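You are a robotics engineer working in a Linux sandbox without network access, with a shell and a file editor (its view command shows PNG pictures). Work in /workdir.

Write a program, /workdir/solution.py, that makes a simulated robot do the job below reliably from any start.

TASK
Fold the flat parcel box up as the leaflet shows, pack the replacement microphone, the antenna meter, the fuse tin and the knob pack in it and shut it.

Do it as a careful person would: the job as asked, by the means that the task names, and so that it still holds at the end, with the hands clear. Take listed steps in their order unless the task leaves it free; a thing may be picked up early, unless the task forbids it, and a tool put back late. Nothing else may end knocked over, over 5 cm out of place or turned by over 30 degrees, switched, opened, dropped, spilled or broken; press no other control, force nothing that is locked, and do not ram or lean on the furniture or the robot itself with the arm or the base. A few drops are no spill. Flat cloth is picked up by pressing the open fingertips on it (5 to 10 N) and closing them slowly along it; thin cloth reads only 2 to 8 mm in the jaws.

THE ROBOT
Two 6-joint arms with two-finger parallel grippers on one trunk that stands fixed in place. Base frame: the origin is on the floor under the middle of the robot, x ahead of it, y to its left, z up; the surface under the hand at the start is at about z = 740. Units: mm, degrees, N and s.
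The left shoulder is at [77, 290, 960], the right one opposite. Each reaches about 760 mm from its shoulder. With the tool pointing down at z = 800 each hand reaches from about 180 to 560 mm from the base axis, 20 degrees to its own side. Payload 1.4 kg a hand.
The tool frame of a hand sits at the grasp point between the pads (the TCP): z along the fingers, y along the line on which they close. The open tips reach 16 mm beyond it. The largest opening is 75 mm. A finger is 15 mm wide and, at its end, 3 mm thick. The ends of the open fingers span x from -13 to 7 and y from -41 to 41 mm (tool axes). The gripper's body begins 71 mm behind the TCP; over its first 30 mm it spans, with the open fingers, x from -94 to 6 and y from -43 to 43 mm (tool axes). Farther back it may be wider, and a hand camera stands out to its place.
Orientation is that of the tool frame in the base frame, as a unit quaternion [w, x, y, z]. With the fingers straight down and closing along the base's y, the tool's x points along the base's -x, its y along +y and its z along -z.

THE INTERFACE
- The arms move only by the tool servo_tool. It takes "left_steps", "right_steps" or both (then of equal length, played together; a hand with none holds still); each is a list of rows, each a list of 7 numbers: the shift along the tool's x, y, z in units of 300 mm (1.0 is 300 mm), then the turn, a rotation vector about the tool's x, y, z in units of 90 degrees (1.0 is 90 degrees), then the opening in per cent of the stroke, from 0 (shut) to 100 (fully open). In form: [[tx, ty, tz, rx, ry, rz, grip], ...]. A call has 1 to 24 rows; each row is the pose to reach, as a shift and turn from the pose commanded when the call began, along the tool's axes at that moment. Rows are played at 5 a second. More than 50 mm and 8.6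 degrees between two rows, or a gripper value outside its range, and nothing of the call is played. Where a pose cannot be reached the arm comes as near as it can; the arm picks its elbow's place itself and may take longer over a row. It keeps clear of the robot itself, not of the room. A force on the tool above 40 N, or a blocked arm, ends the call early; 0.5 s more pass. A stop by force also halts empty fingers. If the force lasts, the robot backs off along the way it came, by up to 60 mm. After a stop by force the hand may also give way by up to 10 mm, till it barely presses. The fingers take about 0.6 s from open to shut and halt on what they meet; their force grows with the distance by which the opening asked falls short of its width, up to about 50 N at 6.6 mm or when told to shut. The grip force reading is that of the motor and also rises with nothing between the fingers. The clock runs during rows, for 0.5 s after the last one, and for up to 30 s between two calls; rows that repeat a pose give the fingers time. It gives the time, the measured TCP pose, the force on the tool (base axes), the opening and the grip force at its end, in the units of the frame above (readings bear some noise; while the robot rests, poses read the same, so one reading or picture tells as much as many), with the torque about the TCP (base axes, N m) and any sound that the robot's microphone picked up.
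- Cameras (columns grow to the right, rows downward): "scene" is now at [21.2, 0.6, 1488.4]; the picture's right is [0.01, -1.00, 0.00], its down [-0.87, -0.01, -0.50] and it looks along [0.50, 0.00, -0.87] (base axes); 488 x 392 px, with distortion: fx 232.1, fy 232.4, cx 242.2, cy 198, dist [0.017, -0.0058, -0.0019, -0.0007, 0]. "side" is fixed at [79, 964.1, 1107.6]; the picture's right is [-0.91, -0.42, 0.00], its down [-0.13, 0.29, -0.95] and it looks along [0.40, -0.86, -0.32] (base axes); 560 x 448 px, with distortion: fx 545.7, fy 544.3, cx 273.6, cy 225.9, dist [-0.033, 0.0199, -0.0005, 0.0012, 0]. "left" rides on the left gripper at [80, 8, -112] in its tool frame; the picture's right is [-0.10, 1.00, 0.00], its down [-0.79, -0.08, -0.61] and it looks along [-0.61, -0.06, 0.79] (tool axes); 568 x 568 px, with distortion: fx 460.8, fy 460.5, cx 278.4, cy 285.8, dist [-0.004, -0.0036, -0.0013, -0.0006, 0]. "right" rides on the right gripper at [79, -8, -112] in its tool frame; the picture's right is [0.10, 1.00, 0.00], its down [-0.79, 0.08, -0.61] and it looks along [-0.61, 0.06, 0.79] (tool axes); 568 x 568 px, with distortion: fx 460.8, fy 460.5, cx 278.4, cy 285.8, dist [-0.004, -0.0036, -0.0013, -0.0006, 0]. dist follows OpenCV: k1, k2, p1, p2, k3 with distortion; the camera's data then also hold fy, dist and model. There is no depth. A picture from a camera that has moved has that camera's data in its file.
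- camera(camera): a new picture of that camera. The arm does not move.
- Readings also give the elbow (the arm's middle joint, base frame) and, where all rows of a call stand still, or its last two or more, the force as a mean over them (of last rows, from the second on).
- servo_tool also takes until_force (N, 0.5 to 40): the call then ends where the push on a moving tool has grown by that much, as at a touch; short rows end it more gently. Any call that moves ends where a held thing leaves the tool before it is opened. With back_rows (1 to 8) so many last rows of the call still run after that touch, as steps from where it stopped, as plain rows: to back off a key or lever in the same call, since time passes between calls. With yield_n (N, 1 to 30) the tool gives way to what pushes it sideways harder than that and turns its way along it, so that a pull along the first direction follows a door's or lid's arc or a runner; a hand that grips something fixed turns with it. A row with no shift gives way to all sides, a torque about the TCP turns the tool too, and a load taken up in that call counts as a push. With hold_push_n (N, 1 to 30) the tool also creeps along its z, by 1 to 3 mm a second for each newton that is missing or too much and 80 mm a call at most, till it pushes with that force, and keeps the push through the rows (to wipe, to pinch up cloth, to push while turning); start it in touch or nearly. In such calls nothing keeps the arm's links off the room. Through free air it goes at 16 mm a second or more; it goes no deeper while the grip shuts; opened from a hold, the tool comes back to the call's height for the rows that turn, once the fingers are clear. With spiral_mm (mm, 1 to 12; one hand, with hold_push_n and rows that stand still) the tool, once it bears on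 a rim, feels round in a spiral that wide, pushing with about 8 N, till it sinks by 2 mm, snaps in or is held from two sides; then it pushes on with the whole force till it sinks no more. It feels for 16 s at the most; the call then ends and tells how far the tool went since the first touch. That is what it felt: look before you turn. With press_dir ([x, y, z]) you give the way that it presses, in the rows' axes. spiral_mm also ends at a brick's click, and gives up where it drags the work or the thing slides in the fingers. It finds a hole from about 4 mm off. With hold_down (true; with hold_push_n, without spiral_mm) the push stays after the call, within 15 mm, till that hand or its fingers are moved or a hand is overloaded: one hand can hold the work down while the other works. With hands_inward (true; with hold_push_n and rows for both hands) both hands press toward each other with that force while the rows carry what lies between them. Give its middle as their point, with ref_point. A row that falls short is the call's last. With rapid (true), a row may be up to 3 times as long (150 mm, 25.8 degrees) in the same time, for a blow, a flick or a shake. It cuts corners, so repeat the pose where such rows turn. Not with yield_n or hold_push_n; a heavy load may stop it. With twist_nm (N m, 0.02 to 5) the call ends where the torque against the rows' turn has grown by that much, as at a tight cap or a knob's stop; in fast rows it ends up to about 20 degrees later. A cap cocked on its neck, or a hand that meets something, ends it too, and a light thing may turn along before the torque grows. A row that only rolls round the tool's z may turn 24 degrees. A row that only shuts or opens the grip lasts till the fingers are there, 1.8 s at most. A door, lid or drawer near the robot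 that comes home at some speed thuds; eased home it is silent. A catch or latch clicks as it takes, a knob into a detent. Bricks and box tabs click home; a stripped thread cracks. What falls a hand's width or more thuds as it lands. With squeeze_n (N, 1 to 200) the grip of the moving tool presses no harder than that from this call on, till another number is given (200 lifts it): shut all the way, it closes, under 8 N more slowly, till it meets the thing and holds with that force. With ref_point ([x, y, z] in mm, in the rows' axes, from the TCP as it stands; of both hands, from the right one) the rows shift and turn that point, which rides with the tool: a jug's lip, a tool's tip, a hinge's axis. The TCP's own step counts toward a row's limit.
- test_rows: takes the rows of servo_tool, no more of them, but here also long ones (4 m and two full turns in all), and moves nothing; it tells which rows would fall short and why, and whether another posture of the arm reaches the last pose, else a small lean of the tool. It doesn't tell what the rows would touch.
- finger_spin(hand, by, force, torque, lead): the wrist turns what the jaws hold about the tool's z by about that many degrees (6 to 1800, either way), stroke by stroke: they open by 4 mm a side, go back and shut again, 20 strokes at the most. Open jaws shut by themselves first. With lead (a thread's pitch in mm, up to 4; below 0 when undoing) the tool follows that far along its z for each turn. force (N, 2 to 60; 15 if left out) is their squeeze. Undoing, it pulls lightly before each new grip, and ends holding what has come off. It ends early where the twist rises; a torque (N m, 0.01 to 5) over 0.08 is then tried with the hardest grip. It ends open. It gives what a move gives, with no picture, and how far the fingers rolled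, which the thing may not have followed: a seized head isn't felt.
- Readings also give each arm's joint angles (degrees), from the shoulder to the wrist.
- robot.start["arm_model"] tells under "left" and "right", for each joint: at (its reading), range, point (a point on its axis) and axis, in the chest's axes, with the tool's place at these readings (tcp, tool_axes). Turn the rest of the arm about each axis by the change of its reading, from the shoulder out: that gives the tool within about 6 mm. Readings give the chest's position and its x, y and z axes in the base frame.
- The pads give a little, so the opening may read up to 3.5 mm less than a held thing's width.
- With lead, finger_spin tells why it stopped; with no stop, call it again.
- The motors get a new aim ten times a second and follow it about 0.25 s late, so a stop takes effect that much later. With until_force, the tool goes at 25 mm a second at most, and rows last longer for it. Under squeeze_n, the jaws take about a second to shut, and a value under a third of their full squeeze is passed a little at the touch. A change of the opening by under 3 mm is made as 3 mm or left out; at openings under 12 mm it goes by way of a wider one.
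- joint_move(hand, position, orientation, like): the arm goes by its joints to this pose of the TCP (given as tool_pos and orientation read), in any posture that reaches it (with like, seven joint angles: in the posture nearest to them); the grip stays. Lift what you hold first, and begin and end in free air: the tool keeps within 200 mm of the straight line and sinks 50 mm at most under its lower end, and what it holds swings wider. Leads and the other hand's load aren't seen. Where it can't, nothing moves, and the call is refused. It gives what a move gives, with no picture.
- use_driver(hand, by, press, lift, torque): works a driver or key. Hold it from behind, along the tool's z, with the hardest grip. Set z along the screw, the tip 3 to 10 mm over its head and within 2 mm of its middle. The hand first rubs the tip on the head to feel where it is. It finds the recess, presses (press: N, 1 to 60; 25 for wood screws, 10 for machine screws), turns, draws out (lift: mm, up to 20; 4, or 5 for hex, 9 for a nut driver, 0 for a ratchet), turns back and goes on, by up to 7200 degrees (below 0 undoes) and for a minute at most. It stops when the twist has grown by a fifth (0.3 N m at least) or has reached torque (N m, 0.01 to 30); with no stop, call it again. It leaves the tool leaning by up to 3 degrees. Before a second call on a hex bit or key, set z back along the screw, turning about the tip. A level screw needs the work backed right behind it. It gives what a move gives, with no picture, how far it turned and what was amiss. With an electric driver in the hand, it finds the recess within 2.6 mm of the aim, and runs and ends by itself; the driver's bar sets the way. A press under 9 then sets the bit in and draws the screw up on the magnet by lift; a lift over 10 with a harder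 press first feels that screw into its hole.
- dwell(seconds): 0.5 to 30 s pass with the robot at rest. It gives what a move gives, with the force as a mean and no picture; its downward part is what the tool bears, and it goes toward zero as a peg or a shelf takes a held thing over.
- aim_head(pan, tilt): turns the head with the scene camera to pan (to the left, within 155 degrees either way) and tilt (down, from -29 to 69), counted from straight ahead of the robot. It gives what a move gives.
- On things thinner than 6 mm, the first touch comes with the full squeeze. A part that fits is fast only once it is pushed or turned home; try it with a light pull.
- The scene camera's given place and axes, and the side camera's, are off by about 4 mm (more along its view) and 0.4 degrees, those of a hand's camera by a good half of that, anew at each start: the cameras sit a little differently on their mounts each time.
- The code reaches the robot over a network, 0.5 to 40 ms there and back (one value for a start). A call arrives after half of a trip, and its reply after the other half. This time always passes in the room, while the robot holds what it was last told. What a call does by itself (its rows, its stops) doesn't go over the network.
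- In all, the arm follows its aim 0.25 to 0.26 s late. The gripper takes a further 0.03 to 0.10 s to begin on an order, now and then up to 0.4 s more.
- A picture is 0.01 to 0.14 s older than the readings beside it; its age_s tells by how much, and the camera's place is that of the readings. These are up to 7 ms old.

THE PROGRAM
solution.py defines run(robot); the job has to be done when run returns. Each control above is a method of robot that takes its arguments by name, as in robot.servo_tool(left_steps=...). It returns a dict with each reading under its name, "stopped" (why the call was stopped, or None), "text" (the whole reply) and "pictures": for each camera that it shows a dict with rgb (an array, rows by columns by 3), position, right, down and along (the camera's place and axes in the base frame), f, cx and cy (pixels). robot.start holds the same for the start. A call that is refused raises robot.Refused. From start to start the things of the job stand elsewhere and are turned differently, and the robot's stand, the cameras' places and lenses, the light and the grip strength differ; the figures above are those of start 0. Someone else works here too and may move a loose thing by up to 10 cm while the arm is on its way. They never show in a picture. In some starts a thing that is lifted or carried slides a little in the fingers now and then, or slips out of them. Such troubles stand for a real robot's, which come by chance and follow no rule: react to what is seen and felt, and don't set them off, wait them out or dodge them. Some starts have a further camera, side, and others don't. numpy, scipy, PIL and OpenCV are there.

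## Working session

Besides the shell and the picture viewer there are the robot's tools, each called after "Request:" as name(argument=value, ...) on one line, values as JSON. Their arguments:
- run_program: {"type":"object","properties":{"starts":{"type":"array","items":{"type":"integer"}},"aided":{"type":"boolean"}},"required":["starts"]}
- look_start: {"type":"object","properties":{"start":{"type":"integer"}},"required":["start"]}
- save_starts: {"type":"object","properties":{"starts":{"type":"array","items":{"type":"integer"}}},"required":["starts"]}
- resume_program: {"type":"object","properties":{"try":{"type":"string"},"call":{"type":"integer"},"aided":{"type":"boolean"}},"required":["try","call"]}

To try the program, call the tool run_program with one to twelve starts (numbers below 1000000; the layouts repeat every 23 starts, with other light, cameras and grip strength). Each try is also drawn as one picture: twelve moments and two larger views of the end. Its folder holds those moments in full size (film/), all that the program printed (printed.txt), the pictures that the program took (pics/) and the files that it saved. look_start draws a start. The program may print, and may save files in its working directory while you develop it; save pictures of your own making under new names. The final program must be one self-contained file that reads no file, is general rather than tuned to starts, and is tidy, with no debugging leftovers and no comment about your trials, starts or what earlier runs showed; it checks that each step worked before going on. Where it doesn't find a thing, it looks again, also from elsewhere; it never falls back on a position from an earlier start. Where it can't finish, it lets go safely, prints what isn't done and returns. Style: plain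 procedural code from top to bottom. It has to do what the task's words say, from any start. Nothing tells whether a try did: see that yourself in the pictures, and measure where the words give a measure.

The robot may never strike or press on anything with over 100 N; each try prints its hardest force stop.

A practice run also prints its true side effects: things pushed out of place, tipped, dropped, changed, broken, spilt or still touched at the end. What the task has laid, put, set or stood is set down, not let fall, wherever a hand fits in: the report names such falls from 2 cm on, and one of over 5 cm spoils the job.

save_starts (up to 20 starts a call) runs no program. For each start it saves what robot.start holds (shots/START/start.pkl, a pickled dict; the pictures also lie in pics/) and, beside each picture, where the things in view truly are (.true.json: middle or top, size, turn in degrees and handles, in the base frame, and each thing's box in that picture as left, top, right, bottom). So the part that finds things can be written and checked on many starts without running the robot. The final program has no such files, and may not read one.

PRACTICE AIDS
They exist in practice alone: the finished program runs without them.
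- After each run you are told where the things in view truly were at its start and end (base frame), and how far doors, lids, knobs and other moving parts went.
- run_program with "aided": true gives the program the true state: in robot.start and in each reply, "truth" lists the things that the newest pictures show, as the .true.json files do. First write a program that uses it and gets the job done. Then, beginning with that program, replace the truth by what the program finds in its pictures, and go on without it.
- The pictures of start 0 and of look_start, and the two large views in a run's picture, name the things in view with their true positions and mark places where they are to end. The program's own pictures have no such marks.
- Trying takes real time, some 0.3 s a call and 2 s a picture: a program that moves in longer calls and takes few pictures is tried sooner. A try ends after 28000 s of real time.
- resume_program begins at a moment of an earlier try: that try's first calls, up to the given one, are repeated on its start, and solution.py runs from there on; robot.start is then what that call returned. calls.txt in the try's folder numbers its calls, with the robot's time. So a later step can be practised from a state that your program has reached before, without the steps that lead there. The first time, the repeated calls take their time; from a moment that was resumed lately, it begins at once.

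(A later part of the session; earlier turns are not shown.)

```bash
cd /workdir && for r in 034 037; do echo "## $r"; cat runs/${r}_start7/printed.txt | cut -c1-170 | head -36; done; grep -n "def go_over" -A22 old/src_0630/*.py | cut -d- -f3- | cut -c1-160
```

```text
## 034
[504] press l [-10.7 285.5   3.6] e [-0.7  2.2 -0.3] r [0.5 0.2 0.7] f [  0.   0. -12.] op 65.5 0.1 FW=90 IW=99 LBE=81? LFE=89 LS=88 RBE=88? RFE=89 RS=88 WT=80 box [402, 
[506] sq l [-10.3 288.4   3.3] e [-0.3  1.7 -0.5] r [0.  0.  0.4] f [  0.   0. -12.] op 52.1 4.6  box [402, 77, 741] 8 0 
[508] roll 44 l [ -9.4 291.1   7.5] e [0.6 3.5 1.4] r [ 0.6 -0.1 -0.1] f [  0.   0. -12.] op 45.8 10.5 LF=47 box [402, 77, 741] 8 0 
[509] back l [ -8.8 293.    6.4] e [1.2 7.7 2.5] r [ 1.8 -1.   0.5] f [  0.   0. -12.] op 45.5 8.0 LF=24 box [402, 77, 741] 8 0 
[511] clear l [  1.8 321.5  61.6] e [11.8  1.7  6.9] r [ 0.3 -2.6  0.1] f [0. 0. 0.] op 74.9 0.0 LF=19 box [402, 77, 741] 8 0 
   travel left wanted 11 got 11
   fold {'back': 0, 'lid': 0, 'flap': 19, 'near wing': 0, 'far wing': 0}
[522] took flap l [-15.  308.7  25.2] e [-0.  -0.9  1.7] r [-0.9  0.   0.7] f [0. 0. 0.] op 2.4 22.4 LF=44 box [402, 77, 741] 8 0 
   fold {'back': 90, 'lid': 11, 'flap': 3, 'near wing': 0, 'far wing': 0}
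[532] lid l [ -7.9  22.8 233.7] e [  7.1 -14.2  -1.1] r [-2.8 -1.  -0.3] f [-0.6  0.2 -6.1] op 2.4 22.2 BW=90 L=17 LF=-3 box [401, 77, 741] 8 0 ROOM 6
[533] lid l [ -7.8  42.1 237.4] e [ 7.2 -8.4  3.1] r [-1.7 -1.7 -0.5] f [-1.2  1.1 -7.1] op 2.4 22.8 BW=85 L=16 LF=5 box [401, 77, 741] 8 0 ROOM 9
[534] lid l [ -8.2  64.2 237.6] e [6.8 1.6 6.5] r [ 0.5 -1.8 -0.4] f [-1.9  1.1 -8.5] op 2.4 22.4 BW=78 LF=15 box [401, 77, 741] 8 0 ROOM 18
[535] lid l [ -9.3  71.7 225.2] e [ 5.7  0.7 -0.3] r [ 0.9 -1.3 -0.6] f [-2.6  0.8 -8.2] op 2.4 22.8 L=46 LF=11 box [401, 77, 741] 8 0 ROOM 25
[536] lid l [-10.8  70.7 213. ] e [ 4.2 -7.  -7.4] r [-0.3 -0.6 -0.5] f [-3.1  1.2 -6.7] op 2.4 22.7 L=65 LF=5 box [401, 77, 741] 9 0 ROOM 29
[537] lid l [-11.   78.5 212. ] e [ 4.  -2.3 -5.3] r [ 0.5 -0.5 -0.4] f [-3.7  1.1 -5.4] op 2.4 22.5 LF=8 box [401, 77, 741] 9 0 ROOM 31
[538] lid l [-10.6  80.6 212.4] e [ 4.4 -0.1 -4.9] r [ 0.6 -0.5 -0.2] f [-4.4  0.7 -4.1] op 2.4 21.8  box [401, 77, 741] 9 0 ROOM 31
[539] lid set l [-10.5  81.5 212.9] e [ 4.5  0.8 -4.4] r [ 0.7 -0.4 -0.1] f [-4.4  0.7 -4.1] op 2.4 22.1  box [400, 77, 741] 9 0 
   fold {'back': 43, 'lid': 27, 'flap': 12, 'near wing': 0, 'far wing': 0}
[549] rest l [-29.3 166.1 264.4] e [-0.6 -2.1  0.4] r [-0.1  0.1 -0.5] f [0. 0. 0.] op 36.4 0.1 BW=43? L=27 LF=12 box [400, 77, 741] 9 0 
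MARK raised call 549 t 835.8
[558] carried r [-14.  -75.5  34.5] e [-6.1 -1.1 -7.5] r [-0.1  1.3  0.6] f [  0.   0. -12.] op 8.8 36.8 LBE=85 box [404, 70, 741] 27 0 
   fold {'back': 44, 'lid': 24, 'flap': 12, 'near wing': 0, 'far wing': 0}
[570] took near wing l [-134.   160.9  142.3] e [-1.   1.  -2.2] r [0.3 0.3 0.1] f [0. 0. 0.] op 2.4 22.8  box [404, 70, 741] 27 0 
[571] wing l [-99.  108.2 159.1] e [-0.3 -0.3 -3.2] r [ 0.1 -0.3 -2.1] f [0. 0. 0.] op 2.4 23.1 LLW=76 L=29 box [404, 70, 742] 27 0 
[572] wing l [-62.4  99.8 158.8] e [ 2.5  0.4 -3.3] r [-0.2 -0.5 -2.1] f [0. 0. 0.] op 2.4 23.4 LLW=126 box [404, 70, 742] 27 0 
[573] wing l [-51.4 103.8 158.8] e [ 2.2  1.7 -2.3] r [-0.3 -0.5 -3. ] f [0. 0. 0.] op 2.8 25.1 LBE=86 LLW=151 LF=-18 box [403, 70, 742] 28 0 
   fold {'back': 40, 'lid': 25, 'flap': -3, 'near wing': 88, 'far wing': 0}
[582] rest l [-87.  147.  204.6] e [ 0.1  0.9 -0.7] r [ 0.4 -0.1  0.1] f [0. 0. 0.] op 36.4 0.1 LBE=85 LLW=88 L=25 LF=-3 box [403, 70, 741] 28 0 
   fold {'back': 42, 'lid': 22, 'flap': -3, 'near wing': 88, 'far wing': 0}
[593] took far wing l [131.9 168.9 138. ] e [-1.1  1.  -2.4] r [0.6 0.6 0.2] f [0. 0. 0.] op 2.4 23.5  box [403, 70, 741] 28 0 
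[594] wing l [103.  112.7 157.3] e [ 4.3  4.2 -5. ] r [ 1.2 -0.1  1.3] f [0. 0. 0.] op 2.4 23.0 L=31 RLW=78 box [403, 70, 742] 28 0 
[595] wing l [ 71.6 100.6 158.8] e [ 6.8  1.2 -3.3] r [ 0.5 -0.5  1.2] f [0. 0. 0.] op 2.8 24.3 RLW=129 box [403, 70, 741] 28 0 
[596] wing l [ 61.8 107.6 158.9] e [ 8.2  5.5 -2.2] r [ 0.9 -1.1  2.2] f [0. 0. 0.] op 2.4 23.1 L=33 LF=-20 RLW=153 box [402, 70, 742] 28 0 
   fold {'back': 43, 'lid': 26, 'flap': -3, 'near wing': 88, 'far wing': 89}
[606] rest l [ 92.  145.1 206.3] e [0.3 0.3 1. ] r [ 0.3 -0.2 -0.2] f [0. 0. 0.] op 36.4 0.1 L=26 LF=-3 RLW=89 box [402, 70, 741] 28 0 
MARK wings call 606 t 922.5
## 037
[617] carried r [-14.4 -76.3  35.5] e [-4.2 -2.4 -6.5] r [-0.4  1.3 -0.3] f [  0.   0. -12.] op 8.8 37.2 BW=42 FW=89 IW=99 LBE=85 LFE=89 LLW=88? LS=88 L=26? LF=-3? RBE=89
   fold {'back': 42, 'lid': 25, 'flap': -3, 'near wing': 88, 'far wing': 89}
[630] took flap l [-22.1 189.  206.2] e [-0.1 -0.9 -3.1] r [-0.   0.1  0. ] f [0. 0. 0.] op 2.4 22.0  box [408, 110, 741] -4 0 
[632] flap l [-26.4 236.1 121.9] e [-4.4  3.  -1.8] r [-0.7  0.5  0.1] f [-0.  3.  1.] op 2.4 22.4 L=27 LF=102 box [408, 110, 741] -4 0 
   back off 50
   fold {'back': 25, 'lid': 33, 'flap': 55, 'near wing': 88, 'far wing': 89}
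[643] rest l [-49.3 161.5 230.2] e [-2.4  0.7 -2.2] r [-0.   0.6  0. ] f [0. 0. 0.] op 36.4 0.0 LBE=82 L=33 LF=55 box [408, 111, 741] -4 0 
MARK flap call 643 t 971.4
   travel left wanted 15 got 15
[649] upright l [ 13.7  28.5 169.9] e [-1.3  1.4  1.2] r [-0.3 -0.2 -0.6] f [-0.1 -0.8  0.6] op 0.0 15.5 BW=46? LBE=88 L=51 box [407, 111, 742] -4 0 ROOM 30
   fold {'back': 76, 'lid': 53, 'flap': 46, 'near wing': 91, 'far wing': 92}
[662] ajar l [ 13.4 -19.6 169.9] e [  1.4 -19.   62.8] r [-11.1  -1.8  -0.8] f [ 1.3 -1.  -5.8] op 0.0 15.4 BW=76 LBE=105 LLW=91 L=53 LF=46 RBE=108 RLW=92 box [410, 101, 
MARK ajar call 662 t 996.2
[663] flap r [  -9.6 -117.    81.6] e [0.4 3.  1.6] r [ 0.3 -0.3  0.6] f [ 0.  -0.3 -0.1] op 0.0 0.1 BW=79 IW=98 LS=91 RBE=113 box [411, 100, 754] -7 9 
[664] flap r [  -8.  -104.9   80.8] e [2.  0.1 0.8] r [ 0.3 -0.4  0.2] f [-0.1 -0.2 -0.2] op 0.0 0.1 BW=81 RBE=116 box [412, 100, 751] -7 7 
[665] flap r [ -9.  -96.8  78. ] e [ 1.  -4.8 -2. ] r [-0.8 -0.3 -0.4] f [-0.3  0.2 -0.1] op 0.0 0.5 BW=82 box [413, 100, 745] -7 2 
[666] flap r [ -9.5 -87.9  76.5] e [ 0.5 -7.9 -3.5] r [-1.6  0.2 -0.3] f [-0.4  1.  -0. ] op 0.0 0.1 BW=84 LLW=89 L=56 RS=91 box [414, 101, 741] -8 0 
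[667] flap r [-13.7 -86.   70.6] e [ -3.7 -16.   -9.4] r [-2.8  1.8 -0.7] f [-0.4  2.2  0.4] op 0.0 0.0 BW=86 L=75 LF=36 RLW=89 box [418, 123, 741] -11 0 
[668] flap r [-13.8 -79.1  69. ] e [ -3.8 -18.1 -11. ] r [-3.   2.  -0.7] f [-0.4  3.7  0.9] op 0.0 0.1 L=77 LF=34 box [421, 130, 741] -12 0 
[669] flap r [-13.4 -78.3  70.6] e [ -3.4 -17.3  -9.4] r [-2.8  2.  -1.1] f [-0.3  5.1  1.2] op 0.0 0.0  box [421, 130, 742] -12 0 
[670] in l [17.8 12.3 95. ] e [ 2.8 25.9 -5.6] r [ 3.8 -0.4  2. ] f [ 1.3 -1.  -5.8] op 0.0 15.4 LF=30 box [424, 134, 741] -13 0 ROOM 36
  NOTE 671 stopped in row 2 (right hand): the arm was blocked (hand on something outside); the commanded pose is now the measured one []
[671] in l [19.1  8.5 86.2] e [ 0.  0. -0.] r [0. 0. 0.] f [0. 0. 0.] op 0.0 15.1 L=82 LF=10 box [426, 137, 741] -13 0 ROOM 35
[672] in l [ 17.3 -11.2  93.9] e [2.3 5.9 3.2] r [-0.  -0.7  0.3] f [0. 0. 0.] op 0.0 15.1 L=80 LF=31 box [426, 139, 741] -13 0 ROOM 36
   fold {'back': 87, 'lid': 80, 'flap': 31, 'near wing': 89, 'far wing': 89}
[677] down l [ 14.7 -19.6  89.9] e [-0.3 -0.8  5.8] r [-1.4 -0.6  0.1] f [ 0.3 -0.3 -1.2] op 0.0 15.8 RBE=89 box [427, 139, 741] -13 0 
[678] down l [ 14.6 -18.6  78.9] e [-0.4  1.6  3.5] r [-0.9 -0.7 -0.2] f [ 0.5 -0.8 -2.1] op 0.0 14.9 L=84 box [427, 140, 741] -13 0 
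[679] down l [ 13.9 -20.4  71.7] e [-1.1  0.6  5. ] r [-0.8 -0.8 -0.3] f [ 0.9 -1.2 -3.3] op 0.0 15.2 BW=87 LLW=88 L=88 LF=30 box [427, 140, 741] -13 0 
[681] pressed l [ 14.  -18.8  67.5] e [-1.   2.2  0.8] r [-0.3 -0.6 -0. ] f [ 0.  0. -8.] op 0.0 14.8 L=90 LF=10 box [427, 140, 741] -13 0 
   fold {'back': 87, 'lid': 87, 'flap': 27, 'near wing': 88, 'far wing': 88}
[685] shut l [ 23.1 -18.3 151.7] e [8.7 1.4 4.2] r [-0.6 -2.2  0.1] f [0. 0. 0.] op 0.0 15.2 L=87 LF=27 box [426, 140, 741] -13 0 
old/src_0630/d_survey.py:28:def go_over(hand, p, R, gap=None, height=60):
    """Swing to a pose in free air, first rising as far as is needed to keep that height on the way."""
    for _ in range(8):
        start, goal = ARM[hand]['q'], solve(hand, p - R @ TIP, R)[0]
        poses = [true_pose(hand, start + (goal - start) * share) for share in np.linspace(0, 1, 9)]
        lows = [(HULL @ axes.T + at)[:, 2].min() for at, axes in poses]
        if min(lows) > min(TABLE + height, lows[-1] - 5):
            break
        at, axes = poses[0]
        if solve(hand, at + 25 * Z, axes)[1] < 1:
            break
        move(hand, (at + axes @ TIP + 25 * Z, axes))
    return swing(hand, p, R, gap)


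def spread_over(outline, step):
    """Points on and within a panel's outline."""
    corners = np.array(outline, np.float32)
    rim = [np.linspace(a, b, int(np.linalg.norm(b - a) / step) + 1, endpoint=False)
           for a, b in zip(corners, np.roll(corners, -1, 0))]
    inside = [(u, v) for u in np.arange(-160., 160, step) for v in np.arange(-210., 345, step)
              if cv2.pointPolygonTest(corners, (u, v), True) > step / 2]
    points = np.vstack(rim + [np.reshape(inside, (-1, 2))])
```

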